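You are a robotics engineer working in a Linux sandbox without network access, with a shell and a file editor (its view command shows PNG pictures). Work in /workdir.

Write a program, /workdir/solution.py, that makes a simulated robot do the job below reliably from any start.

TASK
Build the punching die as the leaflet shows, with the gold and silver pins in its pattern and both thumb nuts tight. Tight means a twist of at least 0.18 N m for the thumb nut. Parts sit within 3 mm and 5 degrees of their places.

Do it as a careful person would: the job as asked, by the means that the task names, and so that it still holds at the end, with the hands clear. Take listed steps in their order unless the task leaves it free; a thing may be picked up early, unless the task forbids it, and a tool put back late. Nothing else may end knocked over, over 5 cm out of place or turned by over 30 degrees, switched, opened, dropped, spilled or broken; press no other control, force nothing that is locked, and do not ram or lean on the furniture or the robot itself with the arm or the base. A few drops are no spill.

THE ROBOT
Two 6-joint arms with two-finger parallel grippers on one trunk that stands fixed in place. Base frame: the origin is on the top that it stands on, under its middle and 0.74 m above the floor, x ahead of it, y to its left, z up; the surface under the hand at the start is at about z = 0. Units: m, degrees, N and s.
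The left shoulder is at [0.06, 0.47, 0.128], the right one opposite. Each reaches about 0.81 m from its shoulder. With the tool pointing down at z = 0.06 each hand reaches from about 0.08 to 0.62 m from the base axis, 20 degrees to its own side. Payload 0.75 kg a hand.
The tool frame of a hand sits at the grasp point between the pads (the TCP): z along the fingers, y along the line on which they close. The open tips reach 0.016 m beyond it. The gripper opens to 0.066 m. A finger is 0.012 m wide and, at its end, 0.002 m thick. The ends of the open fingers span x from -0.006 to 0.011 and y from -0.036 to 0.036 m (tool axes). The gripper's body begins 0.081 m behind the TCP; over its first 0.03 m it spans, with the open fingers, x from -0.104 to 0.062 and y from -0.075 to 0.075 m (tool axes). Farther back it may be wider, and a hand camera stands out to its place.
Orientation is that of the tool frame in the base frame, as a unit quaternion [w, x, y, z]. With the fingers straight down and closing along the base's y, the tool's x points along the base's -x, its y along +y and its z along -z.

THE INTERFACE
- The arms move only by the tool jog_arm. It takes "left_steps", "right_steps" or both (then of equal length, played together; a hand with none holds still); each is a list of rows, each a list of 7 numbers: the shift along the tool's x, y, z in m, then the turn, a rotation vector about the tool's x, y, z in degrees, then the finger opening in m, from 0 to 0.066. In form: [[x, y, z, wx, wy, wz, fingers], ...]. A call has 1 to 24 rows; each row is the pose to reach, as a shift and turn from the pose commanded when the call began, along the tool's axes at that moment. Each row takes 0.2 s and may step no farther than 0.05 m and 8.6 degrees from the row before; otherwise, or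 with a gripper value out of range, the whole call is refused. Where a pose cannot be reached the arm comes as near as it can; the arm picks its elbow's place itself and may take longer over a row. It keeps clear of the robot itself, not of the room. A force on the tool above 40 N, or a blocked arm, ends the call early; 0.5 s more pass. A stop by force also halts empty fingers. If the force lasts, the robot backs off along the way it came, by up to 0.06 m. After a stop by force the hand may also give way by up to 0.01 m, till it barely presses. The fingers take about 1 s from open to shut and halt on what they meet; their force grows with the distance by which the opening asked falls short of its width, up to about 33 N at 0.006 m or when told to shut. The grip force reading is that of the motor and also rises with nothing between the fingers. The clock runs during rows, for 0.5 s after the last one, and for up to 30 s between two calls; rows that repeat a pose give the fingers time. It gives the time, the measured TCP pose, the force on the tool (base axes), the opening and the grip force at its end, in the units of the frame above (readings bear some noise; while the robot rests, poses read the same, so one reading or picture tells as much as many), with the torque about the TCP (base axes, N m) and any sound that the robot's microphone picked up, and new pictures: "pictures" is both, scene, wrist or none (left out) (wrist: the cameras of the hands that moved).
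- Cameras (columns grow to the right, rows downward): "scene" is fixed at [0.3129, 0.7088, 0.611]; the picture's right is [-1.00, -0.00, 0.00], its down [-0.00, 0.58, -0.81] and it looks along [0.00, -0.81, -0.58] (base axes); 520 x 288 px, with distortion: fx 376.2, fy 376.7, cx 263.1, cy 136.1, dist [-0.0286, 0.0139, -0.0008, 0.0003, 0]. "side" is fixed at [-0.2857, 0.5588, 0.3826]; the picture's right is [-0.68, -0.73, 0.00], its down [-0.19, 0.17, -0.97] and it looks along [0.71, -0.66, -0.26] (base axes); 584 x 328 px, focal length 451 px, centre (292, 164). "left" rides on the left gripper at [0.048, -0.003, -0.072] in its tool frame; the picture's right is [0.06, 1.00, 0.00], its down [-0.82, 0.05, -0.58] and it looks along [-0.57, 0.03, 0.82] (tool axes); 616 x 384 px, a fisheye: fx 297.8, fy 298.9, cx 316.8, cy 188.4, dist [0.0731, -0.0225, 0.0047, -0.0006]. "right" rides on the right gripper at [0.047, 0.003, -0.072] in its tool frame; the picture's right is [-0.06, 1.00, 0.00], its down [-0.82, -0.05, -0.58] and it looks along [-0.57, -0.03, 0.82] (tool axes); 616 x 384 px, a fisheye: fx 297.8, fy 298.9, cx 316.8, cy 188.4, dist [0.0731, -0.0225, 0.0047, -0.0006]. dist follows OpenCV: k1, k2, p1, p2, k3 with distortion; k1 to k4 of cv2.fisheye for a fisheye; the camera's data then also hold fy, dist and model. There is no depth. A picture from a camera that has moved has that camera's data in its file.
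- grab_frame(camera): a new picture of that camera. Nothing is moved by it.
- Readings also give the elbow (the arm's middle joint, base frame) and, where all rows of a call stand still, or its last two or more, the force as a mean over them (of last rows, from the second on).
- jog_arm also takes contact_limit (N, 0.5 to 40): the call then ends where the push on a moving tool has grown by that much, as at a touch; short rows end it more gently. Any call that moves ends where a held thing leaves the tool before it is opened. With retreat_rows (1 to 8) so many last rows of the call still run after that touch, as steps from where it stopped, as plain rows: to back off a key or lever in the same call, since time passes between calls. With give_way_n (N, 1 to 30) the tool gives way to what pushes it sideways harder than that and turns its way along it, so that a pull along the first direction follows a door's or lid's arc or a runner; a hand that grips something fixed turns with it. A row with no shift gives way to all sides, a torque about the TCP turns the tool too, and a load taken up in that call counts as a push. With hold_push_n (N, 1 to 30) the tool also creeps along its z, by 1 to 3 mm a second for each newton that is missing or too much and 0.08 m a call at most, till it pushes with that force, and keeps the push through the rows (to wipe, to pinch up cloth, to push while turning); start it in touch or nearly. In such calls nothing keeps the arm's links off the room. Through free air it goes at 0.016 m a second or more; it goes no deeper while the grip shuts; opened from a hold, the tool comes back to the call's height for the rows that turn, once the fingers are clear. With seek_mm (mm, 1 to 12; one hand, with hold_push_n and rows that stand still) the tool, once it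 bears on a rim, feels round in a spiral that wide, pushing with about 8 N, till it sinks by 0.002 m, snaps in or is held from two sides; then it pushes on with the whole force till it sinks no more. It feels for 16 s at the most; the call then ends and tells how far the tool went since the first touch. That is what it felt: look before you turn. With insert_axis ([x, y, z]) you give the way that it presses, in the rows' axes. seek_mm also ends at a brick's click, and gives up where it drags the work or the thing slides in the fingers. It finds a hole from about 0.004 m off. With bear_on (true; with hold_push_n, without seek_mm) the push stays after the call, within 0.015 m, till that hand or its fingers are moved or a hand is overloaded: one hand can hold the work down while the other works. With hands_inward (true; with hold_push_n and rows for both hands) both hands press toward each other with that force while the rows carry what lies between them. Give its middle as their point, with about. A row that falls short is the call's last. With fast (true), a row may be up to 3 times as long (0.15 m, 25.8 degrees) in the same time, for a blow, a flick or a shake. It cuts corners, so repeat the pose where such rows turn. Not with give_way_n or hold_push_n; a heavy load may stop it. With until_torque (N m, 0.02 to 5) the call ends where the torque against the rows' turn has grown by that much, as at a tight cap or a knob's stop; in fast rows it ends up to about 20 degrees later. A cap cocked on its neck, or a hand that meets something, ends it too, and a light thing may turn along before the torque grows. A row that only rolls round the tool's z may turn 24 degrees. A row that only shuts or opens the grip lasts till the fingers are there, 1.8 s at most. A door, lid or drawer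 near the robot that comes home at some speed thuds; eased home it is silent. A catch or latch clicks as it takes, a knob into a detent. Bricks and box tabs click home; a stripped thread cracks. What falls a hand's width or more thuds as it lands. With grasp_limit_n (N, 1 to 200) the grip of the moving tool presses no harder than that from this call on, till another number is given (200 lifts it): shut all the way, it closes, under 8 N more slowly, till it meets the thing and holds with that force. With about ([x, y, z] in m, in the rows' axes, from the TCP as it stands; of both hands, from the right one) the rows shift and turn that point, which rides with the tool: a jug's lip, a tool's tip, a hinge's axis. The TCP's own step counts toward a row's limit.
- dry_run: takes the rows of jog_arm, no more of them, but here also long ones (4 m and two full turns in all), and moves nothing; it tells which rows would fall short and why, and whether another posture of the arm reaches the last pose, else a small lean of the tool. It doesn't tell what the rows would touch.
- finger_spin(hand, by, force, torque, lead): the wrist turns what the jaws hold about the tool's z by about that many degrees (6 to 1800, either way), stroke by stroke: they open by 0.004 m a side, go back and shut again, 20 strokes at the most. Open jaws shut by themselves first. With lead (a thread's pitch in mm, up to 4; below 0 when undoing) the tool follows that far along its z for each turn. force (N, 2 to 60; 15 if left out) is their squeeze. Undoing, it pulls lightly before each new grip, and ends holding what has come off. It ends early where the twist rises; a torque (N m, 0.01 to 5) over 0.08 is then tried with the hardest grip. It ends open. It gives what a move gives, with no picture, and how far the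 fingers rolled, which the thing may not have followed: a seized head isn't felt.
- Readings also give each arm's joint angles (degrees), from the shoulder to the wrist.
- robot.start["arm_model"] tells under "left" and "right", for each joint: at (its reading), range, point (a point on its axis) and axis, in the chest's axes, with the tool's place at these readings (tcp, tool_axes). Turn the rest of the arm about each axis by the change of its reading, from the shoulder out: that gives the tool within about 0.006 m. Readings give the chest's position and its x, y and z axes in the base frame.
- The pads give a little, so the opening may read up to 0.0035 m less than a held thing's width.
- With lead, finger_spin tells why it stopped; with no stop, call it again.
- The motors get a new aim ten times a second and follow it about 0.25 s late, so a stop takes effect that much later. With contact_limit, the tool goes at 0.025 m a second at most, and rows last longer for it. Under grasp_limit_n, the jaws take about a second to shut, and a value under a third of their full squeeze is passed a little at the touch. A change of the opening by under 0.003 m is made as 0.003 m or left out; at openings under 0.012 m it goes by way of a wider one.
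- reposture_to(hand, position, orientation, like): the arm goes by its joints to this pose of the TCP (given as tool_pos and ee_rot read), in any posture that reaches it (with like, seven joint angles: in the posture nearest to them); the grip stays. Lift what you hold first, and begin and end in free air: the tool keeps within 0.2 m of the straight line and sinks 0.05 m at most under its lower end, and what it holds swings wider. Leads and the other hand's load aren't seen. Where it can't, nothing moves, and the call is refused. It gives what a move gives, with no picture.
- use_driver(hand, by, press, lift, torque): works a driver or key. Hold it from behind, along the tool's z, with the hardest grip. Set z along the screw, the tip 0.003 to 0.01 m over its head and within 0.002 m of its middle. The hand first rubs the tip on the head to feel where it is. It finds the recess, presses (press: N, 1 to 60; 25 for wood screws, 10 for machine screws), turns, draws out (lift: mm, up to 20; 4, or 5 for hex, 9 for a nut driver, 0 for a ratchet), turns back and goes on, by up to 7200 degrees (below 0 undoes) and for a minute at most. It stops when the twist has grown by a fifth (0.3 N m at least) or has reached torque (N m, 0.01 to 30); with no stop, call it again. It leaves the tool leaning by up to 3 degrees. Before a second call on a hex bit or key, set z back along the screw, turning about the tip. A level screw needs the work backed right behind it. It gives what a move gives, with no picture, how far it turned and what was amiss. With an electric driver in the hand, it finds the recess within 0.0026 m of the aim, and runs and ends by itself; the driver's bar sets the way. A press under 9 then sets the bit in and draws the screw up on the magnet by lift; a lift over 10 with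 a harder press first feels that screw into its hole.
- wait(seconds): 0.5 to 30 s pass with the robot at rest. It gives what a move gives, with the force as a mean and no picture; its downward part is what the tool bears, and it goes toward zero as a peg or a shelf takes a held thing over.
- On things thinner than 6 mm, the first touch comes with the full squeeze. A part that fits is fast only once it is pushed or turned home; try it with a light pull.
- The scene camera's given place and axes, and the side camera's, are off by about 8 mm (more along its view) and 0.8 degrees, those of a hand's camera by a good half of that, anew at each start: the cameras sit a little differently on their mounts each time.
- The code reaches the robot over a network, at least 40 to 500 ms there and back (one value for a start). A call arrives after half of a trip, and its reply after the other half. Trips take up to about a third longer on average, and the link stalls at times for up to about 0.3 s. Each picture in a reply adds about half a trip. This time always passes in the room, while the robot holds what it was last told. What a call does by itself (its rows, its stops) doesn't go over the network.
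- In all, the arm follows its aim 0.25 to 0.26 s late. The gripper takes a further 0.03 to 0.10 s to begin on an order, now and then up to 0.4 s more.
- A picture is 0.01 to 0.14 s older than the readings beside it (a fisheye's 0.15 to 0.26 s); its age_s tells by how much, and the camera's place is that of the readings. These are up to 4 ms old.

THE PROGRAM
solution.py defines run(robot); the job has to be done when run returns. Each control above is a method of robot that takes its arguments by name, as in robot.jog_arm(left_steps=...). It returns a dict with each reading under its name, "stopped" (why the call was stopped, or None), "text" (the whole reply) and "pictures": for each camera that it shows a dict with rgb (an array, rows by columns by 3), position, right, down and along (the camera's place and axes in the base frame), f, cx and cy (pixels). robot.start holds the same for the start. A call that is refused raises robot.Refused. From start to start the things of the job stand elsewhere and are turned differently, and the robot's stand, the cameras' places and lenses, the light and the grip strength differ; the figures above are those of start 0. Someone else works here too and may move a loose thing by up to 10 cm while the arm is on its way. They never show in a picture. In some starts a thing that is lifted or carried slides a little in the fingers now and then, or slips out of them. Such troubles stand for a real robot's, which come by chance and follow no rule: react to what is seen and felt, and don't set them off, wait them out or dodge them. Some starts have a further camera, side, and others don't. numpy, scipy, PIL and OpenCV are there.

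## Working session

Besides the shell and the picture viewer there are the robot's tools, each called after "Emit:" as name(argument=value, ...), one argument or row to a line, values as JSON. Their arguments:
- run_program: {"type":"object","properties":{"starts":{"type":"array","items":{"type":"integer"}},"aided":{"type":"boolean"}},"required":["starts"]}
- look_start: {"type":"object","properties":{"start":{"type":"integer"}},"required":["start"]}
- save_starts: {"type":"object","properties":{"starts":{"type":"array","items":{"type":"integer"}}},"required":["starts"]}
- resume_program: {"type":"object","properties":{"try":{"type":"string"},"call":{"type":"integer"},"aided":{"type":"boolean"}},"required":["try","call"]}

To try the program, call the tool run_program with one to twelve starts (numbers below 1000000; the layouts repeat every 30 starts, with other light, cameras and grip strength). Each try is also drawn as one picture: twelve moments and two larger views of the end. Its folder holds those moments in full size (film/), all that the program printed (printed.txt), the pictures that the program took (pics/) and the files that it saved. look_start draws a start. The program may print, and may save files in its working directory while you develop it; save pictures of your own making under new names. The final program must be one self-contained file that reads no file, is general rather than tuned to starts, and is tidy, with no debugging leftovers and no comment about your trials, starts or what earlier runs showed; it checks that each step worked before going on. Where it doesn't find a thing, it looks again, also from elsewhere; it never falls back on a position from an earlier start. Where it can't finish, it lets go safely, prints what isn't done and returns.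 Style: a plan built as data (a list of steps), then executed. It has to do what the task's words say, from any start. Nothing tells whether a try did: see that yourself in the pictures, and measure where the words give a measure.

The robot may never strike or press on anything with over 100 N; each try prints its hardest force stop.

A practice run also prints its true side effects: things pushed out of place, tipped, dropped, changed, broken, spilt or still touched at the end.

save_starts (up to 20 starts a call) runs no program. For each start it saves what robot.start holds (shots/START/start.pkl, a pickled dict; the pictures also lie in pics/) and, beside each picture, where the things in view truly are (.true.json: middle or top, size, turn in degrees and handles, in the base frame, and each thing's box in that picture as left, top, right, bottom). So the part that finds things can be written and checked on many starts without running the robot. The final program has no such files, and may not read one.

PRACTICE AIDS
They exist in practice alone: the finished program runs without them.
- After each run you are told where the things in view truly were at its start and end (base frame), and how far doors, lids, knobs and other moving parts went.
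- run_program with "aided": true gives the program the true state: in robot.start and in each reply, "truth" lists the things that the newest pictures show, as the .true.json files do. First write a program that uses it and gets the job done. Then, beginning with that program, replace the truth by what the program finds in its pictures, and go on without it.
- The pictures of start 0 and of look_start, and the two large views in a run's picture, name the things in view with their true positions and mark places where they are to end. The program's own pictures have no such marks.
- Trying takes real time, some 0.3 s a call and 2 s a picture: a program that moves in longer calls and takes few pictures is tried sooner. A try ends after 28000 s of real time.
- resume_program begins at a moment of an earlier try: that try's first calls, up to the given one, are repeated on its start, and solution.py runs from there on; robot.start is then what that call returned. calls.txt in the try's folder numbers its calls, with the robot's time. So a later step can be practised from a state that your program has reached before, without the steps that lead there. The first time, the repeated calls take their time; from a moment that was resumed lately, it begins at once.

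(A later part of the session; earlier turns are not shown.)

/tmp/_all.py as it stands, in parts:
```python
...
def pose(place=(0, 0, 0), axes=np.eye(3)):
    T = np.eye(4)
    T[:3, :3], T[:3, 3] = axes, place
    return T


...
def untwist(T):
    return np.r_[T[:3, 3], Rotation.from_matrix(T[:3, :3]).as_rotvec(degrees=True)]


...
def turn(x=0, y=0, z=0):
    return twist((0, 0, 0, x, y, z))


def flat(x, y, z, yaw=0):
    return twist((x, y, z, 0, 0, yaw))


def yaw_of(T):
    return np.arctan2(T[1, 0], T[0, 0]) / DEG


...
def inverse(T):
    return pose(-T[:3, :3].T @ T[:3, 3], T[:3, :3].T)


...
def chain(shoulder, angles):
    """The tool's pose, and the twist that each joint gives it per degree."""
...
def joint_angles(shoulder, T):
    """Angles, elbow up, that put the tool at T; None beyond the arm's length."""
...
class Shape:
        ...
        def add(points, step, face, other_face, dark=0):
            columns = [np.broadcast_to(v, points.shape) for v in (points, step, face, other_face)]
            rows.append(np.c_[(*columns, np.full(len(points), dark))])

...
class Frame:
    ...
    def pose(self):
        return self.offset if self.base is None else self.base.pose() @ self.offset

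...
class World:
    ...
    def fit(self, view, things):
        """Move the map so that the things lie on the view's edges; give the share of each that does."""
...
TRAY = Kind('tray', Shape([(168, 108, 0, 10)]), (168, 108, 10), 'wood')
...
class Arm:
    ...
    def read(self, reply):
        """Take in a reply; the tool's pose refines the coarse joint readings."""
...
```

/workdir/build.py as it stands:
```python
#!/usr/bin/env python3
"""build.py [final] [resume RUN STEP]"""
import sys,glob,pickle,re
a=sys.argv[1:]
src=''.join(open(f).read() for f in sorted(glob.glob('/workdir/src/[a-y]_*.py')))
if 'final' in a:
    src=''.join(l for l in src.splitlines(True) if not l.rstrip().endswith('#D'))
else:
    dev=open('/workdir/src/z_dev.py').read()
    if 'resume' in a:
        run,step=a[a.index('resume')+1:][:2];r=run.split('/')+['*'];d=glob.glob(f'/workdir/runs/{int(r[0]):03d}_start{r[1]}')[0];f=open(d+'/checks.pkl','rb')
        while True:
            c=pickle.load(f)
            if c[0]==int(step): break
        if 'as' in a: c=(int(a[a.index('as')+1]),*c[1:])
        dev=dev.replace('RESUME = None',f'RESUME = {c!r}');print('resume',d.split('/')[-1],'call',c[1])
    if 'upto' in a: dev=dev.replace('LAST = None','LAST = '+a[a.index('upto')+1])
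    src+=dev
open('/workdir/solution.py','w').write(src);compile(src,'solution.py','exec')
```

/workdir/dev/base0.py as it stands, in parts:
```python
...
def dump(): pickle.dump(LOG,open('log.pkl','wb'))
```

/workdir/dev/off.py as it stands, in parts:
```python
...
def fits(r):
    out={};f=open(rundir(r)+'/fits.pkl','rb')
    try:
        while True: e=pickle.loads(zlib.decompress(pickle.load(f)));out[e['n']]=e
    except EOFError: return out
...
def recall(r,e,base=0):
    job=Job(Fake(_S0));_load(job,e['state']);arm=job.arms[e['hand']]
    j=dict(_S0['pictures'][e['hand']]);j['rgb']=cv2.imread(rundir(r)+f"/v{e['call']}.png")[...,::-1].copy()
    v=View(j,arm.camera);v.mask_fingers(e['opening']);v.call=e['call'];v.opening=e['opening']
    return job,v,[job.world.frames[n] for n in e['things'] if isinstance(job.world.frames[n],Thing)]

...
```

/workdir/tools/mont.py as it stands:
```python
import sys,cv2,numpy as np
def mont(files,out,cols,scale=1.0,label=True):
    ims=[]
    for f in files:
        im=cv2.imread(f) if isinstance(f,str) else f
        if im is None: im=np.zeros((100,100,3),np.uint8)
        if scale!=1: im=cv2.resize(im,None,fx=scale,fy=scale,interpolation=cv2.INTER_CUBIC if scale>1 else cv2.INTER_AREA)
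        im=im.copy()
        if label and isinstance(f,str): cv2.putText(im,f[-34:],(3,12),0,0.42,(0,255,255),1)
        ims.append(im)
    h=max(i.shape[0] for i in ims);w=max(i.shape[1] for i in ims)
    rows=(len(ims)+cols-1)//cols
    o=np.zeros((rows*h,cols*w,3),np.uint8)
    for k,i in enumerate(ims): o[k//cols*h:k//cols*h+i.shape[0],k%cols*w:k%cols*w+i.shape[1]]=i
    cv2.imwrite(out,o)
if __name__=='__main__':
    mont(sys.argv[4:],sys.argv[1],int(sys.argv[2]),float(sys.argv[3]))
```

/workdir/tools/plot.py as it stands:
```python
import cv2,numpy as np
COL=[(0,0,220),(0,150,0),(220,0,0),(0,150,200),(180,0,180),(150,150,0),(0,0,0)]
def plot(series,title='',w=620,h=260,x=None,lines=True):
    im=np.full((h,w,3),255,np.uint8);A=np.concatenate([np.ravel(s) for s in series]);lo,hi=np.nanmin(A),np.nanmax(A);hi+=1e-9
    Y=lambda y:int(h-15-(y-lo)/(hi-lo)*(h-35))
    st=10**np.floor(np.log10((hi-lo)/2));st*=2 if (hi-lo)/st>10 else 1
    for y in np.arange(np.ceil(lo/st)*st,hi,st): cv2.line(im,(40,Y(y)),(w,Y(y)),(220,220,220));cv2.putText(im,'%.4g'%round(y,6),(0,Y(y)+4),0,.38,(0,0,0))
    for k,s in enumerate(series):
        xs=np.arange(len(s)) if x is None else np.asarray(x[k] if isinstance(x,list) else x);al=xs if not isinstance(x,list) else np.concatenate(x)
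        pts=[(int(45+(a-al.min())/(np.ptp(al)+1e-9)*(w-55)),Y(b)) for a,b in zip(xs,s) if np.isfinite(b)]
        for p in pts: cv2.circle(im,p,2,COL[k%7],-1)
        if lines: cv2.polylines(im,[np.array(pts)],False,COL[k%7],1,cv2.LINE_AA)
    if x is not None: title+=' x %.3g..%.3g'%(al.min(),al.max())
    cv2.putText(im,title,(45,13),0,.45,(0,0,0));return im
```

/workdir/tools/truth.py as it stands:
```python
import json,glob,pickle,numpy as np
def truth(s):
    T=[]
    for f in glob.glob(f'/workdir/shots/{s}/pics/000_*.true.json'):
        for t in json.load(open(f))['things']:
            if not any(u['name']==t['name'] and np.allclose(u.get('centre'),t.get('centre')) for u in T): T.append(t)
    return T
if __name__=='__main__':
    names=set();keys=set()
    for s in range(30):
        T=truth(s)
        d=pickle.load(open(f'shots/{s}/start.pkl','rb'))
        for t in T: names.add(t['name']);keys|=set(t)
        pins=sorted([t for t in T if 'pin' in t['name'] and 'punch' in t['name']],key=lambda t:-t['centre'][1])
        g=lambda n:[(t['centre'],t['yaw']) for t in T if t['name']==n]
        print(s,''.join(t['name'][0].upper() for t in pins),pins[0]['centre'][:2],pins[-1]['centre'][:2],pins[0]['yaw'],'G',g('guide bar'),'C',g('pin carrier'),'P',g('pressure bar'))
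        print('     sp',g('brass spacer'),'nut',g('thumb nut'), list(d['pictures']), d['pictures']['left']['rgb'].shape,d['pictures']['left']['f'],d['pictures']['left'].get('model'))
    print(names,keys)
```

Emit:
run_program(
  starts=[5,35,43,64,68,13,6,2],
)

```text
start 5: the program ran to its end; ended at 152 s after 55 calls; force stops 0; side effects: none; picture: runs/021_start5/film.png
truly, at the start (base frame, m): guide bar middle [0.296, -0.259, 0.019], turned -22.0 degrees; pin carrier middle [0.256, -0.36, 0.016], turned -22.0 degrees; pressure bar middle [0.275, -0.31, 0.016], turned -22.0 degrees; long punch pin middle [0.421, 0.059, 0.032], turned -73.0 degrees; short punch pin middle [0.411, 0.093, 0.03], turned -73.0 degrees; long punch pin middle [0.432, 0.024, 0.032], turned -73.0 degrees; short punch pin middle [0.442, -0.01, 0.03], turned -73.0 degrees; short punch pin middle [0.473, -0.113, 0.03], turned -73.0 degrees; long punch pin middle [0.452, -0.045, 0.032], turned -73.0 degrees; short punch pin middle [0.484, -0.148, 0.03], turned -73.0 degrees; long punch pin middle [0.463, -0.079, 0.032], turned -73.0 degrees; brass spacer middle [0.392, 0.264, 0.021], turned -110.0 degrees; urethane buffer middle [0.449, 0.243, 0.02], turned -110.0 degrees; brass spacer middle [0.372, 0.208, 0.021], turned -110.0 degrees; urethane buffer middle [0.428, 0.187, 0.02], turned -110.0 degrees; thumb nut middle [0.505, 0.223, 0.017], turned 70.0 degrees
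truly, at the end (base frame, m): guide bar middle [0.296, -0.259, 0.019], turned -22.0 degrees; pin carrier middle [0.256, -0.36, 0.016], turned -22.0 degrees; pressure bar middle [0.275, -0.31, 0.016], turned -22.0 degrees; long punch pin middle [0.421, 0.059, 0.032], turned -73.0 degrees; short punch pin middle [0.411, 0.093, 0.03], turned -73.0 degrees; long punch pin middle [0.432, 0.024, 0.032], turned -73.0 degrees; short punch pin middle [0.442, -0.01, 0.03], turned -73.0 degrees; short punch pin middle [0.473, -0.113, 0.03], turned -73.0 degrees; long punch pin middle [0.452, -0.045, 0.032], turned -73.0 degrees; short punch pin middle [0.484, -0.148, 0.03], turned -73.0 degrees; long punch pin middle [0.463, -0.079, 0.032], turned -73.0 degrees; brass spacer middle [0.392, 0.264, 0.021], turned -110.0 degrees; urethane buffer middle [0.449, 0.243, 0.02], turned -110.0 degrees; brass spacer middle [0.372, 0.208, 0.021], turned -110.0 degrees; urethane buffer middle [0.428, 0.187, 0.02], turned -110.0 degrees; thumb nut middle [0.505, 0.223, 0.017], turned 70.0 degrees
all steps done 55 151.4

start 35: the program ran to its end; ended at 142 s after 53 calls; force stops 0; side effects: none; picture: runs/021_start35/film.png
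truly, at the start (base frame, m): guide bar middle [0.296, -0.259, 0.019], turned -22.0 degrees; pin carrier middle [0.256, -0.36, 0.016], turned -22.0 degrees; pressure bar middle [0.275, -0.31, 0.016], turned -22.0 degrees; long punch pin middle [0.421, 0.059, 0.032], turned -73.0 degrees; short punch pin middle [0.411, 0.093, 0.03], turned -73.0 degrees; long punch pin middle [0.432, 0.024, 0.032], turned -73.0 degrees; short punch pin middle [0.442, -0.01, 0.03], turned -73.0 degrees; short punch pin middle [0.473, -0.113, 0.03], turned -73.0 degrees; long punch pin middle [0.452, -0.045, 0.032], turned -73.0 degrees; short punch pin middle [0.484, -0.148, 0.03], turned -73.0 degrees; long punch pin middle [0.463, -0.079, 0.032], turned -73.0 degrees; brass spacer middle [0.392, 0.264, 0.021], turned -110.0 degrees; urethane buffer middle [0.449, 0.243, 0.02], turned -110.0 degrees; brass spacer middle [0.372, 0.208, 0.021], turned -110.0 degrees; urethane buffer middle [0.428, 0.187, 0.02], turned -110.0 degrees; thumb nut middle [0.505, 0.223, 0.017], turned 70.0 degrees
truly, at the end (base frame, m): guide bar middle [0.296, -0.259, 0.019], turned -22.0 degrees; pin carrier middle [0.256, -0.36, 0.016], turned -22.0 degrees; pressure bar middle [0.275, -0.31, 0.016], turned -22.0 degrees; long punch pin middle [0.421, 0.059, 0.032], turned -73.0 degrees; short punch pin middle [0.411, 0.093, 0.03], turned -73.0 degrees; long punch pin middle [0.432, 0.024, 0.032], turned -73.0 degrees; short punch pin middle [0.442, -0.01, 0.03], turned -73.0 degrees; short punch pin middle [0.473, -0.113, 0.03], turned -73.0 degrees; long punch pin middle [0.452, -0.045, 0.032], turned -73.0 degrees; short punch pin middle [0.484, -0.148, 0.03], turned -73.0 degrees; long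 punch pin middle [0.463, -0.079, 0.032], turned -73.0 degrees; brass spacer middle [0.392, 0.264, 0.021], turned -110.0 degrees; urethane buffer middle [0.449, 0.243, 0.02], turned -110.0 degrees; brass spacer middle [0.372, 0.208, 0.021], turned -110.0 degrees; urethane buffer middle [0.428, 0.187, 0.02], turned -110.0 degrees; thumb nut middle [0.505, 0.223, 0.017], turned 70.0 degrees
all steps done 53 142.2

start 43: the program ran to its end; ended at 139 s after 53 calls; force stops 0; side effects: none; picture: runs/021_start43/film.png
truly, at the start (base frame, m): guide bar middle [0.37, -0.265, 0.019], turned -6.0 degrees; pin carrier middle [0.358, -0.372, 0.016], turned -6.0 degrees; pressure bar middle [0.364, -0.32, 0.016], turned -6.0 degrees; long punch pin middle [0.475, 0.042, 0.032], turned -112.0 degrees; short punch pin middle [0.489, 0.075, 0.03], turned -112.0 degrees; long punch pin middle [0.462, 0.008, 0.032], turned -112.0 degrees; short punch pin middle [0.449, -0.025, 0.03], turned -112.0 degrees; short punch pin middle [0.409, -0.125, 0.03], turned -112.0 degrees; long punch pin middle [0.435, -0.058, 0.032], turned -112.0 degrees; short punch pin middle [0.395, -0.159, 0.03], turned -112.0 degrees; long punch pin middle [0.422, -0.092, 0.032], turned -112.0 degrees; brass spacer middle [0.343, 0.247, 0.021], turned -100.0 degrees; urethane buffer middle [0.402, 0.237, 0.02], turned -100.0 degrees; brass spacer middle [0.332, 0.188, 0.021], turned -100.0 degrees; urethane buffer middle [0.392, 0.178, 0.02], turned -100.0 degrees; thumb nut middle [0.461, 0.226, 0.017], turned 80.0 degrees
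truly, at the end (base frame, m): guide bar middle [0.37, -0.265, 0.019], turned -6.0 degrees; pin carrier middle [0.358, -0.372, 0.016], turned -6.0 degrees; pressure bar middle [0.364, -0.32, 0.016], turned -6.0 degrees; long punch pin middle [0.475, 0.042, 0.032], turned -112.0 degrees; short punch pin middle [0.489, 0.075, 0.03], turned -112.0 degrees; long punch pin middle [0.462, 0.008, 0.032], turned -112.0 degrees; short punch pin middle [0.449, -0.025, 0.03], turned -112.0 degrees; short punch pin middle [0.409, -0.125, 0.03], turned -112.0 degrees; long punch pin middle [0.435, -0.058, 0.032], turned -112.0 degrees; short punch pin middle [0.395, -0.159, 0.03], turned -112.0 degrees; long punch pin middle [0.422, -0.092, 0.032], turned -112.0 degrees; brass spacer middle [0.343, 0.247, 0.021], turned -100.0 degrees; urethane buffer middle [0.402, 0.237, 0.02], turned -100.0 degrees; brass spacer middle [0.332, 0.188, 0.021], turned -100.0 degrees; urethane buffer middle [0.392, 0.178, 0.02], turned -100.0 degrees; thumb nut middle [0.461, 0.226, 0.017], turned 80.0 degrees
all steps done 53 138.7

start 64: the program ran to its end; ended at 137 s after 53 calls; force stops 0; side effects: none; picture: runs/021_start64/film.png
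truly, at the start (base frame, m): guide bar middle [0.342, -0.237, 0.019], turned -4.0 degrees; pin carrier middle [0.335, -0.345, 0.016], turned -4.0 degrees; pressure bar middle [0.338, -0.292, 0.016], turned -4.0 degrees; long punch pin middle [0.381, 0.054, 0.032], turned -81.0 degrees; short punch pin middle [0.375, 0.09, 0.03], turned -81.0 degrees; long punch pin middle [0.386, 0.019, 0.032], turned -81.0 degrees; short punch pin middle [0.392, -0.017, 0.03], turned -81.0 degrees; short punch pin middle [0.409, -0.123, 0.03], turned -81.0 degrees; long punch pin middle [0.397, -0.052, 0.032], turned -81.0 degrees; short punch pin middle [0.414, -0.159, 0.03], turned -81.0 degrees; long punch pin middle [0.403, -0.088, 0.032], turned -81.0 degrees; brass spacer middle [0.367, 0.226, 0.021], turned -74.0 degrees; urethane buffer middle [0.425, 0.242, 0.02], turned -74.0 degrees; brass spacer middle [0.383, 0.168, 0.021], turned -74.0 degrees; urethane buffer middle [0.441, 0.184, 0.02], turned -74.0 degrees; thumb nut middle [0.482, 0.258, 0.017], turned 106.0 degrees
truly, at the end (base frame, m): guide bar middle [0.342, -0.237, 0.019], turned -4.0 degrees; pin carrier middle [0.335, -0.345, 0.016], turned -4.0 degrees; pressure bar middle [0.338, -0.292, 0.016], turned -4.0 degrees; long punch pin middle [0.381, 0.054, 0.032], turned -81.0 degrees; short punch pin middle [0.375, 0.09, 0.03], turned -81.0 degrees; long punch pin middle [0.386, 0.019, 0.032], turned -81.0 degrees; short punch pin middle [0.392, -0.017, 0.03], turned -81.0 degrees; short punch pin middle [0.409, -0.123, 0.03], turned -81.0 degrees; long punch pin middle [0.397, -0.052, 0.032], turned -81.0 degrees; short punch pin middle [0.414, -0.159, 0.03], turned -81.0 degrees; long punch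 pin middle [0.403, -0.088, 0.032], turned -81.0 degrees; brass spacer middle [0.367, 0.226, 0.021], turned -74.0 degrees; urethane buffer middle [0.425, 0.242, 0.02], turned -74.0 degrees; brass spacer middle [0.383, 0.168, 0.021], turned -74.0 degrees; urethane buffer middle [0.441, 0.184, 0.02], turned -74.0 degrees; thumb nut middle [0.482, 0.258, 0.017], turned 106.0 degrees
all steps done 53 136.9

start 68: the program ran to its end; ended at 148 s after 53 calls; force stops 0; side effects: none; picture: runs/021_start68/film.png
truly, at the start (base frame, m): guide bar middle [0.409, -0.243, 0.019], turned 10.0 degrees; pin carrier middle [0.428, -0.349, 0.016], turned 10.0 degrees; pressure bar middle [0.419, -0.297, 0.016], turned 10.0 degrees; long punch pin middle [0.424, 0.057, 0.032], turned -85.0 degrees; short punch pin middle [0.421, 0.092, 0.03], turned -85.0 degrees; long punch pin middle [0.427, 0.021, 0.032], turned -85.0 degrees; short punch pin middle [0.43, -0.015, 0.03], turned -85.0 degrees; short punch pin middle [0.438, -0.123, 0.03], turned -85.0 degrees; long punch pin middle [0.432, -0.051, 0.032], turned -85.0 degrees; short punch pin middle [0.441, -0.159, 0.03], turned -85.0 degrees; long punch pin middle [0.435, -0.087, 0.032], turned -85.0 degrees; brass spacer middle [0.394, 0.252, 0.021], turned -94.0 degrees; urethane buffer middle [0.454, 0.248, 0.02], turned -94.0 degrees; brass spacer middle [0.39, 0.192, 0.021], turned -94.0 degrees; urethane buffer middle [0.45, 0.188, 0.02], turned -94.0 degrees; thumb nut middle [0.514, 0.244, 0.017], turned 86.0 degrees
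truly, at the end (base frame, m): guide bar middle [0.409, -0.243, 0.019], turned 10.0 degrees; pin carrier middle [0.428, -0.349, 0.016], turned 10.0 degrees; pressure bar middle [0.419, -0.297, 0.016], turned 10.0 degrees; long punch pin middle [0.424, 0.057, 0.032], turned -85.0 degrees; short punch pin middle [0.421, 0.092, 0.03], turned -85.0 degrees; long punch pin middle [0.427, 0.021, 0.032], turned -85.0 degrees; short punch pin middle [0.43, -0.015, 0.03], turned -85.0 degrees; short punch pin middle [0.438, -0.123, 0.03], turned -85.0 degrees; long punch pin middle [0.432, -0.051, 0.032], turned -85.0 degrees; short punch pin middle [0.441, -0.159, 0.03], turned -85.0 degrees; long punch pin middle [0.435, -0.087, 0.032], turned -85.0 degrees; brass spacer middle [0.394, 0.252, 0.021], turned -94.0 degrees; urethane buffer middle [0.454, 0.248, 0.02], turned -94.0 degrees; brass spacer middle [0.39, 0.192, 0.021], turned -94.0 degrees; urethane buffer middle [0.45, 0.188, 0.02], turned -94.0 degrees; thumb nut middle [0.514, 0.244, 0.017], turned 86.0 degrees
all steps done 53 147.5

start 13: the program ran to its end; ended at 139 s after 47 calls; force stops 0; side effects: none; picture: runs/021_start13/film.png
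truly, at the start (base frame, m): guide bar middle [0.37, -0.265, 0.019], turned -6.0 degrees; pin carrier middle [0.358, -0.373, 0.016], turned -6.0 degrees; pressure bar middle [0.364, -0.32, 0.016], turned -6.0 degrees; long punch pin middle [0.475, 0.042, 0.032], turned -112.0 degrees; short punch pin middle [0.489, 0.075, 0.03], turned -112.0 degrees; long punch pin middle [0.462, 0.008, 0.032], turned -112.0 degrees; short punch pin middle [0.449, -0.025, 0.03], turned -112.0 degrees; short punch pin middle [0.409, -0.126, 0.03], turned -112.0 degrees; long punch pin middle [0.435, -0.059, 0.032], turned -112.0 degrees; short punch pin middle [0.395, -0.159, 0.03], turned -112.0 degrees; long punch pin middle [0.422, -0.092, 0.032], turned -112.0 degrees; brass spacer middle [0.343, 0.247, 0.021], turned -100.0 degrees; urethane buffer middle [0.402, 0.236, 0.02], turned -100.0 degrees; brass spacer middle [0.333, 0.188, 0.021], turned -100.0 degrees; urethane buffer middle [0.392, 0.177, 0.02], turned -100.0 degrees; thumb nut middle [0.461, 0.226, 0.017], turned 80.0 degrees
truly, at the end (base frame, m): guide bar middle [0.37, -0.265, 0.019], turned -6.0 degrees; pin carrier middle [0.358, -0.373, 0.016], turned -6.0 degrees; pressure bar middle [0.364, -0.32, 0.016], turned -6.0 degrees; long punch pin middle [0.475, 0.042, 0.032], turned -112.0 degrees; short punch pin middle [0.489, 0.075, 0.03], turned -112.0 degrees; long punch pin middle [0.462, 0.008, 0.032], turned -112.0 degrees; short punch pin middle [0.449, -0.025, 0.03], turned -112.0 degrees; short punch pin middle [0.409, -0.126, 0.03], turned -112.0 degrees; long punch pin middle [0.435, -0.059, 0.032], turned -112.0 degrees; short punch pin middle [0.395, -0.159, 0.03], turned -112.0 degrees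; long punch pin middle [0.422, -0.092, 0.032], turned -112.0 degrees; brass spacer middle [0.343, 0.247, 0.021], turned -100.0 degrees; urethane buffer middle [0.402, 0.236, 0.02], turned -100.0 degrees; brass spacer middle [0.333, 0.188, 0.021], turned -100.0 degrees; urethane buffer middle [0.392, 0.177, 0.02], turned -100.0 degrees; thumb nut middle [0.461, 0.226, 0.017], turned 80.0 degrees
all steps done 47 138.2

start 6: the program ran to its end; ended at 152 s after 55 calls; force stops 0; side effects: none; picture: runs/021_start6/film.png
truly, at the start (base frame, m): guide bar middle [0.325, -0.217, 0.019], turned 7.0 degrees; pin carrier middle [0.337, -0.324, 0.016], turned 7.0 degrees; pressure bar middle [0.331, -0.271, 0.016], turned 7.0 degrees; long punch pin middle [0.418, 0.07, 0.032], turned -92.0 degrees; short punch pin middle [0.419, 0.106, 0.03], turned -92.0 degrees; long punch pin middle [0.417, 0.034, 0.032], turned -92.0 degrees; short punch pin middle [0.416, -0.002, 0.03], turned -92.0 degrees; short punch pin middle [0.413, -0.109, 0.03], turned -92.0 degrees; long punch pin middle [0.415, -0.038, 0.032], turned -92.0 degrees; short punch pin middle [0.412, -0.145, 0.03], turned -92.0 degrees; long punch pin middle [0.414, -0.074, 0.032], turned -92.0 degrees; brass spacer middle [0.374, 0.293, 0.021], turned -119.0 degrees; urethane buffer middle [0.427, 0.264, 0.02], turned -119.0 degrees; brass spacer middle [0.345, 0.24, 0.021], turned -119.0 degrees; urethane buffer middle [0.398, 0.211, 0.02], turned -119.0 degrees; thumb nut middle [0.479, 0.235, 0.017], turned 61.0 degrees
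truly, at the end (base frame, m): guide bar middle [0.325, -0.217, 0.019], turned 7.0 degrees; pin carrier middle [0.337, -0.324, 0.016], turned 7.0 degrees; pressure bar middle [0.331, -0.271, 0.016], turned 7.0 degrees; long punch pin middle [0.418, 0.07, 0.032], turned -92.0 degrees; short punch pin middle [0.419, 0.106, 0.03], turned -92.0 degrees; long punch pin middle [0.417, 0.034, 0.032], turned -92.0 degrees; short punch pin middle [0.416, -0.002, 0.03], turned -92.0 degrees; short punch pin middle [0.413, -0.109, 0.03], turned -92.0 degrees; long punch pin middle [0.415, -0.038, 0.032], turned -92.0 degrees; short punch pin middle [0.412, -0.145, 0.03], turned -92.0 degrees; long punch pin middle [0.414, -0.074, 0.032], turned -92.0 degrees; brass spacer middle [0.374, 0.293, 0.021], turned -119.0 degrees; urethane buffer middle [0.427, 0.264, 0.02], turned -119.0 degrees; brass spacer middle [0.345, 0.24, 0.021], turned -119.0 degrees; urethane buffer middle [0.398, 0.211, 0.02], turned -119.0 degrees; thumb nut middle [0.479, 0.235, 0.017], turned 61.0 degrees
all steps done 55 151.5

start 2: the program ran to its end; ended at 167 s after 58 calls; force stops 0; side effects: none; picture: runs/021_start2/film.png
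truly, at the start (base frame, m): guide bar middle [0.304, -0.231, 0.019], turned -5.0 degrees; pin carrier middle [0.295, -0.339, 0.016], turned -5.0 degrees; pressure bar middle [0.3, -0.286, 0.016], turned -5.0 degrees; long punch pin middle [0.442, 0.075, 0.032], turned -105.0 degrees; short punch pin middle [0.452, 0.109, 0.03], turned -105.0 degrees; long punch pin middle [0.433, 0.04, 0.032], turned -105.0 degrees; short punch pin middle [0.424, 0.005, 0.03], turned -105.0 degrees; short punch pin middle [0.396, -0.099, 0.03], turned -105.0 degrees; long punch pin middle [0.415, -0.03, 0.032], turned -105.0 degrees; short punch pin middle [0.387, -0.134, 0.03], turned -105.0 degrees; long punch pin middle [0.406, -0.065, 0.032], turned -105.0 degrees; brass spacer middle [0.193, 0.288, 0.021], turned -114.0 degrees; urethane buffer middle [0.248, 0.264, 0.02], turned -114.0 degrees; brass spacer middle [0.169, 0.233, 0.021], turned -114.0 degrees; urethane buffer middle [0.224, 0.209, 0.02], turned -114.0 degrees; thumb nut middle [0.303, 0.24, 0.017], turned 66.0 degrees
truly, at the end (base frame, m): guide bar middle [0.304, -0.231, 0.019], turned -5.0 degrees; pin carrier middle [0.295, -0.339, 0.016], turned -5.0 degrees; pressure bar middle [0.3, -0.286, 0.016], turned -5.0 degrees; long punch pin middle [0.442, 0.075, 0.032], turned -105.0 degrees; short punch pin middle [0.452, 0.109, 0.03], turned -105.0 degrees; long punch pin middle [0.433, 0.04, 0.032], turned -105.0 degrees; short punch pin middle [0.424, 0.005, 0.03], turned -105.0 degrees; short punch pin middle [0.396, -0.099, 0.03], turned -105.0 degrees; long punch pin middle [0.415, -0.03, 0.032], turned -105.0 degrees; short punch pin middle [0.387, -0.134, 0.03], turned -105.0 degrees; long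 punch pin middle [0.406, -0.065, 0.032], turned -105.0 degrees; brass spacer middle [0.193, 0.288, 0.021], turned -114.0 degrees; urethane buffer middle [0.248, 0.264, 0.02], turned -114.0 degrees; brass spacer middle [0.169, 0.233, 0.021], turned -114.0 degrees; urethane buffer middle [0.224, 0.209, 0.02], turned -114.0 degrees; thumb nut middle [0.303, 0.24, 0.017], turned 66.0 degrees
all steps done 58 166.4
```

```bash
cd /workdir && for s in 5 35 43 64 68 13 6 2; do echo "== $s"; grep -h 'learn \[\|golden\|MAP' runs/021_start$s/log.txt | sed 's/^\[[0-9]*\] //' | tr -s ' ' | awk '/^MAP/{printf "%s ",substr($0,5);next}{print}'; echo; grep -h 'fit#' runs/021_start$s/log.txt | awk '{for(i=3;i<=NF;i++) if($i ~ /:/){split($i,a,":");printf "%s%s/", substr(a[1],1,2),a[2];break}; printf "%s ",$(NF-2)}'; echo; done
```

```text
== 5
learn [ 0.01 -0.05 -0.12 0.27 -1.62 1.13] [301.19 -24.15 89.62]
learn [ 0.02 -0.07 -0.03 0.33 -1.83 0.26] [300.96 -22.57 90.45]
learn [ 0.02 -0.04 -0.05 0.29 -1.83 0.26] [301.13 -22.67 90.44]
learn [-0.02 0.03 0.02 4.44 0.2 -0.03] [305.56 -18.55 89.02]
learn [-0.01 0.08 -0.07 4.48 0.26 -2. ] [307.17 -17.02 91.07]
learn [-0.01 0.06 -0.08 4.46 0.33 -1.94] [306.82 -16.85 91.07]
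golden [-0.46 1. 0.57 0.16 0.21 0.27 0.13 -0.07]
golden [-0.52 1.45 1.04 -0.23 -0.06 0.27 0.13 -0.07]
golden [-0.94 2.51 1.71 -0.08 0.15 0.42 0.3 -0.21]
golden [-1.04 2.56 2.01 -0.3 0.55 0.91 0.12 -0.48]
golden [-1.39 3.47 3.01 -0.18 1.04 1.32 0.28 -0.34]
golden [-1.55 3.92 3.48 -0.18 1.04 1.32 0.28 -0.34]
die [299.52 -21.01 90.42] tray [436.98 218.53 -19.87] rack [448.1 -23.02 107.09] guide bar [ 299.63 -258.24 158.66] pin carrier [ 261.14 -358.69 158.78] pressure bar [ 279.84 -308.66 158.67] 
fi0.98/1.1 fi0.96/1.9 di0.89/1.4 di0.91/1.1 di0.91/1.1 di0.91/0.4 0.88/2.0 0.72/0.9 0.32/2.1 0.39/2.6 ca0.96/1.3 pr0.84/1.0 pr0.72/2.2 ra0.99/2.6 di0.96/2.5 di0.97/0.4 di0.94/1.2 di0.89/0.8 tr0.97/1.3 tr0.98/1.3 ra0.98/2.5 ra0.99/2.6 ra0.98/1.1 ra0.94/1.1 ra0.99/1.4 ra0.98/1.0 
== 35
learn [ 0. -0.06 -0.1 -0.2 -1.91 0.53] [303.95 -24.05 90.09]
learn [ 0.01 -0.08 -0.03 0.1 -1.93 0.3 ] [302.75 -23.29 90.33]
learn [ 0.01 -0.07 -0.06 0.02 -1.87 0.34] [303.02 -23.65 90.31]
learn [-0.03 0.07 0.01 4.46 -0.06 -0.08] [306.33 -19.68 89.16]
learn [-0.01 0.12 -0.13 4.53 0.17 -1.94] [307.86 -17.36 91.06]
learn [-0.01 0.12 -0.14 4.59 0.2 -1.95] [308.06 -17.16 91.08]
golden [-0.46 0.99 0.98 0.34 0.48 0.42 0.41 0.24]
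golden [-0.66 1.39 1.48 0.29 1.14 0.42 0.41 0.24]
golden [-1.05 2.36 2.48 0.61 1.45 0.9 0.66 0.55]
golden [-0.97 2.52 2.77 0.33 1.45 0.9 0.66 0.55]
golden [-1.28 3.35 3.67 0.3 1.89 1.43 0.93 0.89]
golden [-1.52 3.87 4.15 0.3 1.89 1.43 0.93 0.89]
die [300.09 -21.15 90.39] tray [437.62 218.57 -19.93] rack [449.16 -23.3 107.13] guide bar [ 299.76 -257.42 158.75] pin carrier [ 260.63 -358.46 158.83] pressure bar [ 280.36 -309.04 158.79] 
fi0.98/1.7 fi0.95/3.1 di0.94/1.4 di0.88/0.4 di0.90/1.4 di0.87/0.8 0.98/0.8 0.93/0.9 ca0.95/1.1 pr0.72/1.2 pr0.36/1.4 ra0.99/3.0 ra0.60/1.6 di0.93/2.5 di0.95/0.6 di0.89/1.2 di0.87/0.5 tr0.97/1.5 tr0.98/1.5 ra0.98/3.0 ra0.99/2.6 ra0.98/1.3 ra0.98/1.6 ra0.99/1.5 ra0.97/0.7 
== 43
learn [ 0.02 -0.24 -0.13 5.31 -1.3 0.14] [288.4 -11.87 91.95]
learn [ 0.02 -0.25 -0.11 5.6 -1.21 0.36] [287.44 -11.78 91.67]
learn [ 0.02 -0.21 -0.17 5.57 -1.15 0.33] [287.51 -12.18 91.72]
learn [-0. 0.11 0.11 1.24 0.09 0.2 ] [302.47 -21.49 93.02]
learn [-0. 0.16 -0.06 1.06 0.31 2.61] [300.37 -23.05 90.47]
learn [-0.02 0.19 -0.1 1.17 0.34 2.57] [300.57 -22.91 90.5 ]
golden [ 0. 0. 0. 0. 0.43 0.39 0.19 -0.01]
golden [-0.02 0.56 0.49 -0.31 1.38 1.37 -0.25 -0.49]
golden [-0.21 1.17 1.02 -0.19 1.6 1.95 -0.25 -0.42]
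golden [-0.12 1.72 1.47 -0.48 2.52 3.01 -0.68 -0.76]
golden [-0.12 1.72 1.47 -0.48 2.52 3.46 -0.83 -0.95]
golden [ 0.12 2.19 2.21 -0.95 3.56 4.42 -1.35 -1.41]
die [300.46 -21.02 90.38] tray [396.59 212.09 -9.88] rack [443.71 -36.57 68.65] guide bar [ 373.43 -261.03 173.76] pin carrier [ 362.25 -368.4 174.03] pressure bar [ 368.18 -315.63 173.77] 
fi0.95/2.1 fi0.96/1.2 di0.85/4.0 di0.90/0.6 di0.92/1.4 di0.96/0.8 0.83/1.6 0.77/1.2 0.41/1.1 ca0.86/1.0 pr0.80/1.6 pr0.47/5.2 ra0.77/1.8 di0.91/0.8 di0.94/0.4 di0.91/1.8 di0.92/0.9 tr0.97/1.3 tr0.98/1.3 ra0.92/2.2 ra0.98/4.2 ra0.80/2.2 ra0.98/1.5 ra0.94/1.4 ra0.99/1.2 
== 64
learn [-0.01 0.07 -0.04 0.4 -2.83 0.49] [306.88 -24.44 90.52]
learn [-0.01 0.11 -0.1 0.66 -2.91 0.66] [306.19 -23.2 90.33]
learn [-0.01 0.1 -0.12 0.62 -2.84 0.69] [306.18 -23.5 90.31]
learn [-0.03 0.28 0.04 4.17 -2.18 0.41] [318.58 -15.23 95.06]
learn [-0. 0.22 0.13 3.99 -2.14 3.58] [316.29 -17.26 91.73]
learn [-0. 0.21 0.14 4.03 -2.14 3.53] [316.45 -17.33 91.78]
golden [-0.52 0.83 0.39 -0.06 0.24 0.29 0.09 -0.01]
golden [-0.79 1.31 0.83 -0.44 0.65 0.29 0.09 -0.01]
golden [-1.34 2.27 1.66 -0.2 0.87 0.43 0.34 0.21]
golden [-1.34 2.35 1.89 -0.53 1.28 1.19 -0.07 -0.3 ]
golden [-1.85 3.22 2.2 -0.75 1.64 1.53 -0.18 -0.43]
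golden [-2.16 3.65 2.64 -0.75 1.64 1.53 -0.18 -0.43]
die [305.72 -21.38 90.37] tray [439.68 217.82 16.22] rack [402.26 -30.93 99.27] guide bar [ 352.06 -236.24 176.31] pin carrier [ 344.45 -344.77 176.53] pressure bar [ 347.86 -291.52 176.29] 
fi0.98/1.9 fi0.98/2.4 di0.93/1.9 di0.89/0.4 di0.91/1.1 di0.90/0.6 0.96/0.7 0.93/0.9 ca0.91/0.9 pr0.94/1.0 ra0.97/1.3 di0.89/2.7 di0.93/0.6 di0.91/2.1 di0.90/0.5 tr0.98/1.2 tr0.97/1.1 ra0.98/3.0 ra0.94/2.8 ra0.78/1.4 ra0.95/1.4 ra0.98/1.2 ra0.98/1.0 
== 68
learn [ 0.02 0.34 0.27 -3.07 -0.26 -1.19] [305.72 -31.63 89.7 ]
learn [ 0.03 0.45 0.04 -2.81 -0.15 -0.63] [305.11 -31.08 89.2 ]
learn [ 0.03 0.47 0.02 -2.93 -0.12 -0.53] [305.4 -31.32 89.16]
learn [-0.01 -0.07 -0.03 1.08 1.53 0.41] [298.01 -23.11 93.05]
learn [ 0.01 -0.07 -0.08 0.85 1.73 2.63] [295.71 -24.51 90.72]
learn [-0.01 -0.03 -0.14 0.88 1.78 2.65] [295.31 -24.4 90.68]
golden [-0.6 0.43 0.38 0.17 0.31 0.4 0.33 0.37]
golden [-0.54 0.79 0.88 0.02 0.8 1.11 0.39 0.52]
golden [-1. 1.21 1.2 0.39 0.88 1.22 0.64 0.72]
golden [-0.83 1.5 1.57 0.07 1.24 2.11 0.61 0.93]
golden [-1.26 2.01 1.93 0.14 1.69 2.42 0.84 1.23]
golden [-1.41 2.54 2.34 0.14 1.88 2.78 0.67 1.35]
die [294.01 -25.15 90.41] tray [447.23 217.47 -3.5 ] rack [428.47 -33.92 95.13] guide bar [ 410.8 -246.3 10.56] pin carrier [ 430.46 -352.71 10.7 ] pressure bar [ 420.76 -300.79 10.58] 
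fi0.95/1.3 fi0.92/2.4 di0.96/2.3 di0.93/0.7 di0.95/1.5 di0.96/1.3 0.78/1.7 0.25/1.3 0.65/4.3 0.80/1.4 ca0.92/1.3 pr0.74/1.1 pr0.74/4.8 pr0.74/6.2 ra0.91/2.7 di0.93/1.1 di0.92/0.7 di0.88/1.8 di0.82/0.8 tr0.97/1.4 tr0.98/1.5 ra0.96/2.4 ra0.89/3.3 ra0.90/1.8 ra0.87/1.3 ra0.98/1.7 ra0.89/1.1 
== 13
learn [ 0.05 -0.28 -0.19 5.49 -1.17 0.11] [287.21 -11.36 92.04]
learn [ 0.05 -0.33 -0.11 5.69 -1.13 0.27] [286.59 -11.72 91.83]
learn [ 0.05 -0.27 -0.2 5.6 -1.06 0.25] [286.82 -12.24 91.88]
learn [-0. 0.11 0.06 1.56 0.32 0.1 ] [304.15 -19.7 93.07]
learn [ 0.02 0.15 -0.07 1.19 0.41 2.15] [301.73 -22.32 90.93]
learn [ 0.01 0.14 -0.11 1.21 0.5 2.14] [301.43 -21.98 90.89]
golden [ 0. 0. 0. -0.07 1.02 0.99 0.18 0.14]
golden [-0.29 0.47 0.71 -0.16 2.01 1.99 -0.18 -0.39]
golden [-0.64 0.97 1.71 -0.61 2.56 2.59 -0.17 -0.13]
golden [-0.66 1.42 2.24 -0.89 3.61 3.52 -0.56 -0.64]
die [299.91 -20.76 90.62] tray [396.37 212.25 -9.61] rack [444.02 -37.48 68.92] guide bar [ 372.32 -262.06 173.89] pin carrier [ 361.07 -369.65 173.92] pressure bar [ 366.43 -316.43 173.92] 
fi0.97/1.4 fi0.95/2.1 di0.85/4.2 di0.82/0.4 di0.84/1.1 di0.79/1.1 0.96/1.4 0.72/1.1 0.37/0.8 ca0.93/0.7 pr0.68/0.7 pr0.32/4.3 pr0.27/4.4 ra0.89/2.4 di0.92/0.9 di0.87/0.6 di0.88/2.0 di0.91/0.8 tr0.96/1.4 tr0.97/1.3 ra0.78/2.7 ra0.93/4.0 ra0.89/2.2 ra0.93/1.4 
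== 6
learn [ 0.02 0.06 0.05 -1.98 -1.08 -1.1 ] [306.17 -28.53 89.29]
learn [ 0.02 0.09 0. -1.91 -1.08 -1.26] [305.83 -27.81 89.43]
learn [ 0.02 0.11 -0.03 -1.96 -1.04 -1.22] [305.88 -28.07 89.44]
learn [ 0.01 -0.09 -0.04 -3.09 1.21 -0.23] [285.99 -32.46 90.71]
learn [ 0.01 -0.1 -0.04 -3.41 1.42 1.05] [283.88 -32.85 89.22]
learn [ 0.01 -0.09 -0.05 -3.33 1.47 1.01] [284.1 -32.59 89.26]
golden [-0.44 0.88 0.94 -0.54 1. 0.88 0.1 0.15]
golden [-0.51 1.76 1.78 -1.04 1.38 1.47 -0.21 -0.15]
golden [-0.74 2.84 2.73 -1.31 1.92 2.15 -0.17 -0.08]
golden [-0.74 3.61 3.5 -1.74 2.32 2.68 -0.39 -0.23]
golden [-1.14 4.47 3.86 -1.78 2.32 3.64 -0.14 -0.05]
golden [-1.31 4.93 4.28 -2.42 2.75 4. -0.51 -0.43]
die [296.11 -25.97 90.71] tray [407.62 237.07 -28.15] rack [414.23 -19.89 89.15] guide bar [ 327.51 -218.96 7.21] pin carrier [ 339.91 -326.56 7.19] pressure bar [ 334.15 -273.71 7.26] 
fi0.96/2.7 fi0.96/1.1 di0.92/1.6 di0.87/0.7 di0.92/0.5 di0.92/0.6 0.85/1.6 0.87/0.5 ca0.82/0.6 pr0.85/1.0 pr0.82/0.5 ra0.84/2.0 ra0.57/5.3 ra0.62/1.6 di0.90/2.1 di0.90/0.3 di0.92/1.8 di0.85/0.7 tr0.90/1.6 tr0.90/1.5 ra0.78/2.6 ra0.78/4.3 ra0.82/2.1 ra0.76/1.6 ra0.80/1.5 ra0.72/1.0 
== 2
learn [ 0.01 0.2 0.13 -1.5 -1.11 -0.05] [303.8 -25.42 90.49]
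learn [ 0. 0.2 0.04 -1.37 -0.69 0.6 ] [303.13 -27.55 89.84]
learn [-0. 0.23 0.01 -1.48 -0.65 0.68] [303.34 -27.73 89.79]
learn [-0. 0.19 0.03 2.05 0.95 -0.03] [298.68 -23.85 89.04]
learn [ 0.01 0.24 -0.09 1.9 1.26 -1.65] [298.93 -21.85 90.59]
learn [ 0.02 0.26 -0.13 1.97 1.29 -1.7 ] [299.15 -21.65 90.61]
golden [ 0. 0. 0. -0.3 0.37 0.48 0.14 0.09]
golden [ 0.29 0.44 0.74 -0.52 1.19 1.09 0.39 0.37]
golden [-0.01 1.43 1.72 -0.79 1.89 1.76 0.38 0.35]
golden [ 0.18 1.92 2.56 -0.95 2.62 2.51 0.51 0.65]
golden [ 0.18 1.92 2.56 -0.95 2.46 2.92 0.51 0.85]
golden [ 0.17 2.37 3.07 -1.51 3.31 3.78 0.32 0.79]
die [295.31 -21.85 90.47] tray [232.49 239.97 -23.2 ] rack [417.24 -10.72 75.88] guide bar [ 305.58 -232.82 176.09] pin carrier [ 297.73 -341.15 175.94] pressure bar [ 301.69 -287.79 176.05] 
fi0.96/2.2 fi0.97/2.5 di0.90/1.1 di0.91/0.7 di0.94/1.3 di0.88/1.2 0.97/0.7 0.75/0.8 ca0.93/0.7 pr0.70/0.7 pr0.70/0.8 pr0.31/4.8 pr0.35/4.9 ra0.85/2.6 di0.94/1.8 di0.93/0.6 di0.92/1.4 di0.93/0.7 tr0.98/1.6 tr0.98/1.5 tr0.99/1.7 ra0.87/2.6 ra0.88/4.0 ra0.81/1.4 ra0.90/1.5 ra0.97/1.2 ra0.95/1.5 
```

```bash
cd /workdir && cat > dev/err.py <<'E'
exec(open('/workdir/dev/off.py').read())
LAY=pickle.load(open('/workdir/dev/layouts.pkl','rb'))
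def errs(r,s,step=1):
    F=fits(r);L=dict(LAY[s%30]);L['die']=flat(298,-24,0,90);out=[];done=set()
    for n,e in list(F.items())[::step]:
        job,v,th=recall(r,e)
        if not th or th[0].base is not None or th[0].kind.name not in L or e['call'] in done: continue
        if th[0].kind in (TRAY,) and n>40: continue
        sh=job.world.fit(v,th)
        if sh[0]<.75: continue
        done.add(e['call']);a=job.arms[e['hand']];T=L[th[0].kind.name];M=th[0].pose()
        if abs((yaw_of(inverse(T)@M)+180)%360-180)>90: T=T@turn(z=180)
        true=T@inverse(M)@a.hand.pose();out.append((e['hand'],th[0].kind.name,a.joints.angles.copy(),true,a.joints.shoulder))
    return out
if __name__=='__main__':
    D={}
    for r,s in [(f'21/{s}',s) for s in (35,43,64,68,6,2)]+[('18/3',3),('18/4',4)]: D[r]=errs(r,s)
    pickle.dump(D,open('dev/errs.pkl','wb'))
    for r in ('21/43','21/64'):
        for h,k,q,T,sh in sorted(D[r],key=lambda d:d[0]):
            R=chain(sh,q)[0];print(r,h[0],k[:5],q.round(),'pos',(T-R)[:3,3].round(1),'rot',(R[:3,:3]@untwist(inverse(R)@T)[3:]).round(1),'dq',(joint_angles(sh,T)-q).round(1))
E
time python3 dev/err.py
```

```text
21/43 l die [-68.  35.  32.   0. 113. -70.] pos [ 1.5  0.7 -1. ] rot [ 0.9 -0.8 -2.7] dq [-0.3  0.7 -1.   1.2  0.8  3. ]
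21/43 l die [-66.  30.  50.  -1.  99. -68.] pos [ 1.3  1.5 -1.5] rot [ 0.8 -1.  -3. ] dq [-0.3 -0.   0.3  1.3  0.   2.9]
21/43 l die [-54.   8.  91.  -1.  81.  12.] pos [ 1.3  1.6 -0.4] rot [ 0.8 -0.7 -3.2] dq [-0.2  0.1 -0.1  1.   0.3  2.9]
21/43 l die [-61.  17.  85.  -1.  78. -74.] pos [ 1.6  1.2 -0.9] rot [ 0.9 -1.  -3.4] dq [-0.3  0.2 -0.1  1.3  0.2  2.7]
21/43 l tray [-57. -15.  99.  -1.  95. -60.] pos [ 2.   0.8 -0.3] rot [ 1.  -0.8 -3.3] dq [-0.4  0.4 -0.3  1.2  0.4  3. ]
21/43 l rack [-50.  42.  33.  -1. 105. -53.] pos [ 1.3  0.5 -0.1] rot [ 1.  -0.2 -3. ] dq [-0.2  1.5 -2.8  0.9  2.   3.1]
21/43 l rack [-50.  44.  29.  -1. 106. -52.] pos [ 1.6  0.6 -0.2] rot [ 1.  -0.1 -3. ] dq [-0.1  2.1 -3.9  0.8  2.6  3.1]
21/43 l rack [-47.  42.  33.  -1. 104. -50.] pos [ 1.7  0.2 -0.1] rot [ 1.1 -0.1 -3.1] dq [-0.1  1.9 -3.5  0.8  2.4  3.1]
21/43 r die [ 57.   5.  72.   0. 103.  57.] pos [-8.5  1.8  2.1] rot [ 4.4  3.4 -0.8] dq [-1.6 -1.9  2.2  5.3 -2.1  0.4]
21/43 r die [65. 21. 64. -5. 96. 63.] pos [-6.6  1.1  1.7] rot [ 3.9  4.1 -1.6] dq [-1.5 -1.7  2.1  5.4 -2.1  0.5]
21/43 r die [ 51.   3.  97.  -5.  81. -21.] pos [-6.7  3.4  1.3] rot [ 4.9  3.3 -2.9] dq [-2.  -1.4  1.3  5.8 -1.5 -0.1]
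21/43 r die [60. 11. 95. -6. 76. 68.] pos [-7.2  2.9  1.2] rot [ 4.1  3.7 -3.4] dq [-1.6 -1.3  1.3  5.5 -1.7  0.4]
21/43 r guide [ 21. -13.  91.  -6. 102. -69.] pos [-6.7  8.1 -0.4] rot [ 5.4  0.5 -0.8] dq [-1.7 -1.5  1.3  5.3 -1.2  0.3]
21/43 r guide [ 31.   0.  84.  -5.  97. -55.] pos [-6.4  6.  -0.3] rot [ 5.2  1.4 -1.1] dq [-1.6 -1.4  1.5  5.3 -1.5  0.1]
21/43 r pin c [ 21. -13.  91.  -5. 102. -69.] pos [-6.2  7.  -0.3] rot [ 5.4  0.5 -0.8] dq [-1.9 -1.5  1.3  5.3 -1.2  0. ]
21/43 r press [ 21. -12.  91.  -5. 102. -69.] pos [-6.2  6.7  0.4] rot [ 5.4  0.5 -0.6] dq [-2.  -1.5  1.2  5.4 -1.1 -0.3]
21/43 r rack [ 43.  17.  64.  -5. 101.  42.] pos [-6.   1.7  1. ] rot [ 5.   2.5 -1.3] dq [-1.8 -1.8  2.3  5.5 -2.   0.4]
21/43 r rack [51. 28. 58. -6. 96. 50.] pos [-4.8  0.2  2.4] rot [ 4.8  3.5 -1.7] dq [-1.9 -1.8  2.3  5.8 -1.9  0.3]
21/43 r rack [ 48.  42.  33.  -5. 106.  46.] pos [-4.  -0.9  3. ] rot [ 4.7  3.  -1.1] dq [-1.8 -3.1  4.9  5.6 -3.1  0.8]
21/43 r rack [51. 14. 80. -6. 88. 49.] pos [-6.   2.2  2.2] rot [ 4.7  3.5 -2.4] dq [-1.9 -1.3  1.2  5.7 -1.2  0.3]
21/64 l die [-67.  34.  33.  -0. 113. -67.] pos [-1.9 -8.6 -1.8] rot [ 0.1 -4.2 -4. ] dq [-2.1  0.4 -0.2  4.2 -1.7  3.4]
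21/64 l die [-64.  30.  51.  -4. 101. -69.] pos [-1.1 -6.4 -3.4] rot [-0.1 -4.6 -4.7] dq [-2.1 -0.4  1.2  4.2 -2.7  3.4]
21/64 l die [-52.   8.  90.  -4.  83.  12.] pos [ 1.8 -3.8 -2.8] rot [ 0.7 -4.3 -5.7] dq [-2.1 -0.4  0.9  3.9 -2.5  3.2]
21/64 l die [-60.  17.  85.  -4.  80. -75.] pos [ 0.6 -4.7 -2.8] rot [ 0.3 -4.5 -6. ] dq [-2.1 -0.3  0.8  4.1 -2.4  3.2]
21/64 l tray [-57. -15.  99.  -4.  97. -61.] pos [ 3.3 -4.7 -2.7] rot [ 0.5 -4.3 -4.8] dq [-2.8 -0.   0.5  4.  -2.2  2.5]
21/64 l rack [-56.  37.  42.  -4. 103. -60.] pos [-0.8 -7.  -2.3] rot [ 0.4 -4.1 -4.5] dq [-1.9 -0.4  1.   3.8 -2.4  3.4]
21/64 l rack [-53.  41.  34.  -4. 107. -58.] pos [-0.6 -7.  -2.2] rot [ 0.6 -3.9 -4.4] dq [-1.9 -0.4  1.1  3.8 -2.4  3.6]
21/64 l rack [-55.  22.  67.  -4.  93. -60.] pos [ 0.6 -5.8 -2.6] rot [ 0.6 -4.1 -5.3] dq [-2.  -0.1  0.6  3.8 -2.2  3.4]
21/64 r die [ 57.   5.  71.  -0. 103.  57.] pos [-5.4 10.3  0.7] rot [ 2.6 -1.2 -0.9] dq [ 1.4 -0.8  1.   0.3 -3.   2.3]
21/64 r die [62. 20. 67. -1. 96. 61.] pos [-5.8 10.3 -0.7] rot [ 2.7 -1.  -1. ] dq [ 1.1 -0.7  1.2  0.4 -3.3  2.1]
21/64 r die [ 48.   3.  97.  -0.  83. -23.] pos [-3.6  8.4 -0.3] rot [ 2.7 -1.5 -1.2] dq [ 0.9 -1.2  1.6  0.7 -3.4  1.9]
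21/64 r die [57. 10. 95. -1. 78. 66.] pos [-4.8  9.6 -0.1] rot [ 2.7 -1.2 -1.2] dq [ 1.1 -0.8  1.1  0.5 -3.2  2.2]
21/64 r guide [ 21. -13.  91.  -1. 104. -69.] pos [-1.4  6.8 -0.1] rot [ 1.5 -2.5 -0.7] dq [ 1.1 -1.6  1.5  0.5 -2.7  1.9]
21/64 r guide [ 34.  -2.  86.  -0.  99. -53.] pos [-3.   8.2 -0.8] rot [ 1.9 -1.9 -0.8] dq [ 1.1 -1.4  1.7  0.5 -3.   2. ]
21/64 r pin c [ 21. -13.  92.  -0. 104. -69.] pos [-1.9  6.8  0.1] rot [ 1.4 -2.4 -1. ] dq [ 1.1 -1.7  1.5  0.5 -2.7  2.2]
21/64 r press [ 21. -12.  92.  -0. 103. -70.] pos [-1.3  6.1  0.4] rot [ 1.5 -2.4 -0.7] dq [ 0.9 -1.6  1.4  0.5 -2.6  1.7]
21/64 r rack [ 43.  17.  64.  -1. 102.  42.] pos [-3.3  7.1  0.1] rot [ 2.4 -1.6 -0.9] dq [ 0.7 -1.7  2.4  0.6 -3.5  1.7]
21/64 r rack [50. 26. 61. -1. 96. 49.] pos [-3.   7.7  0.2] rot [ 2.5 -1.2 -0.9] dq [ 0.6 -1.3  2.   0.8 -3.4  1.5]
21/64 r rack [ 49.  43.  30.  -1. 109.  48.] pos [-4.2  6.4  0.1] rot [ 2.5 -1.3 -0.7] dq [ 0.5 -3.5  6.4  0.7 -5.6  1.5]
21/64 r rack [47. 16. 76. -1. 91. 46.] pos [-2.8  7.7  0.3] rot [ 2.4 -1.3 -1. ] dq [ 0.6 -1.1  1.6  0.7 -3.1  1.6]
real	1m5.373s
user	2m4.953s
sys	0m2.400s
```

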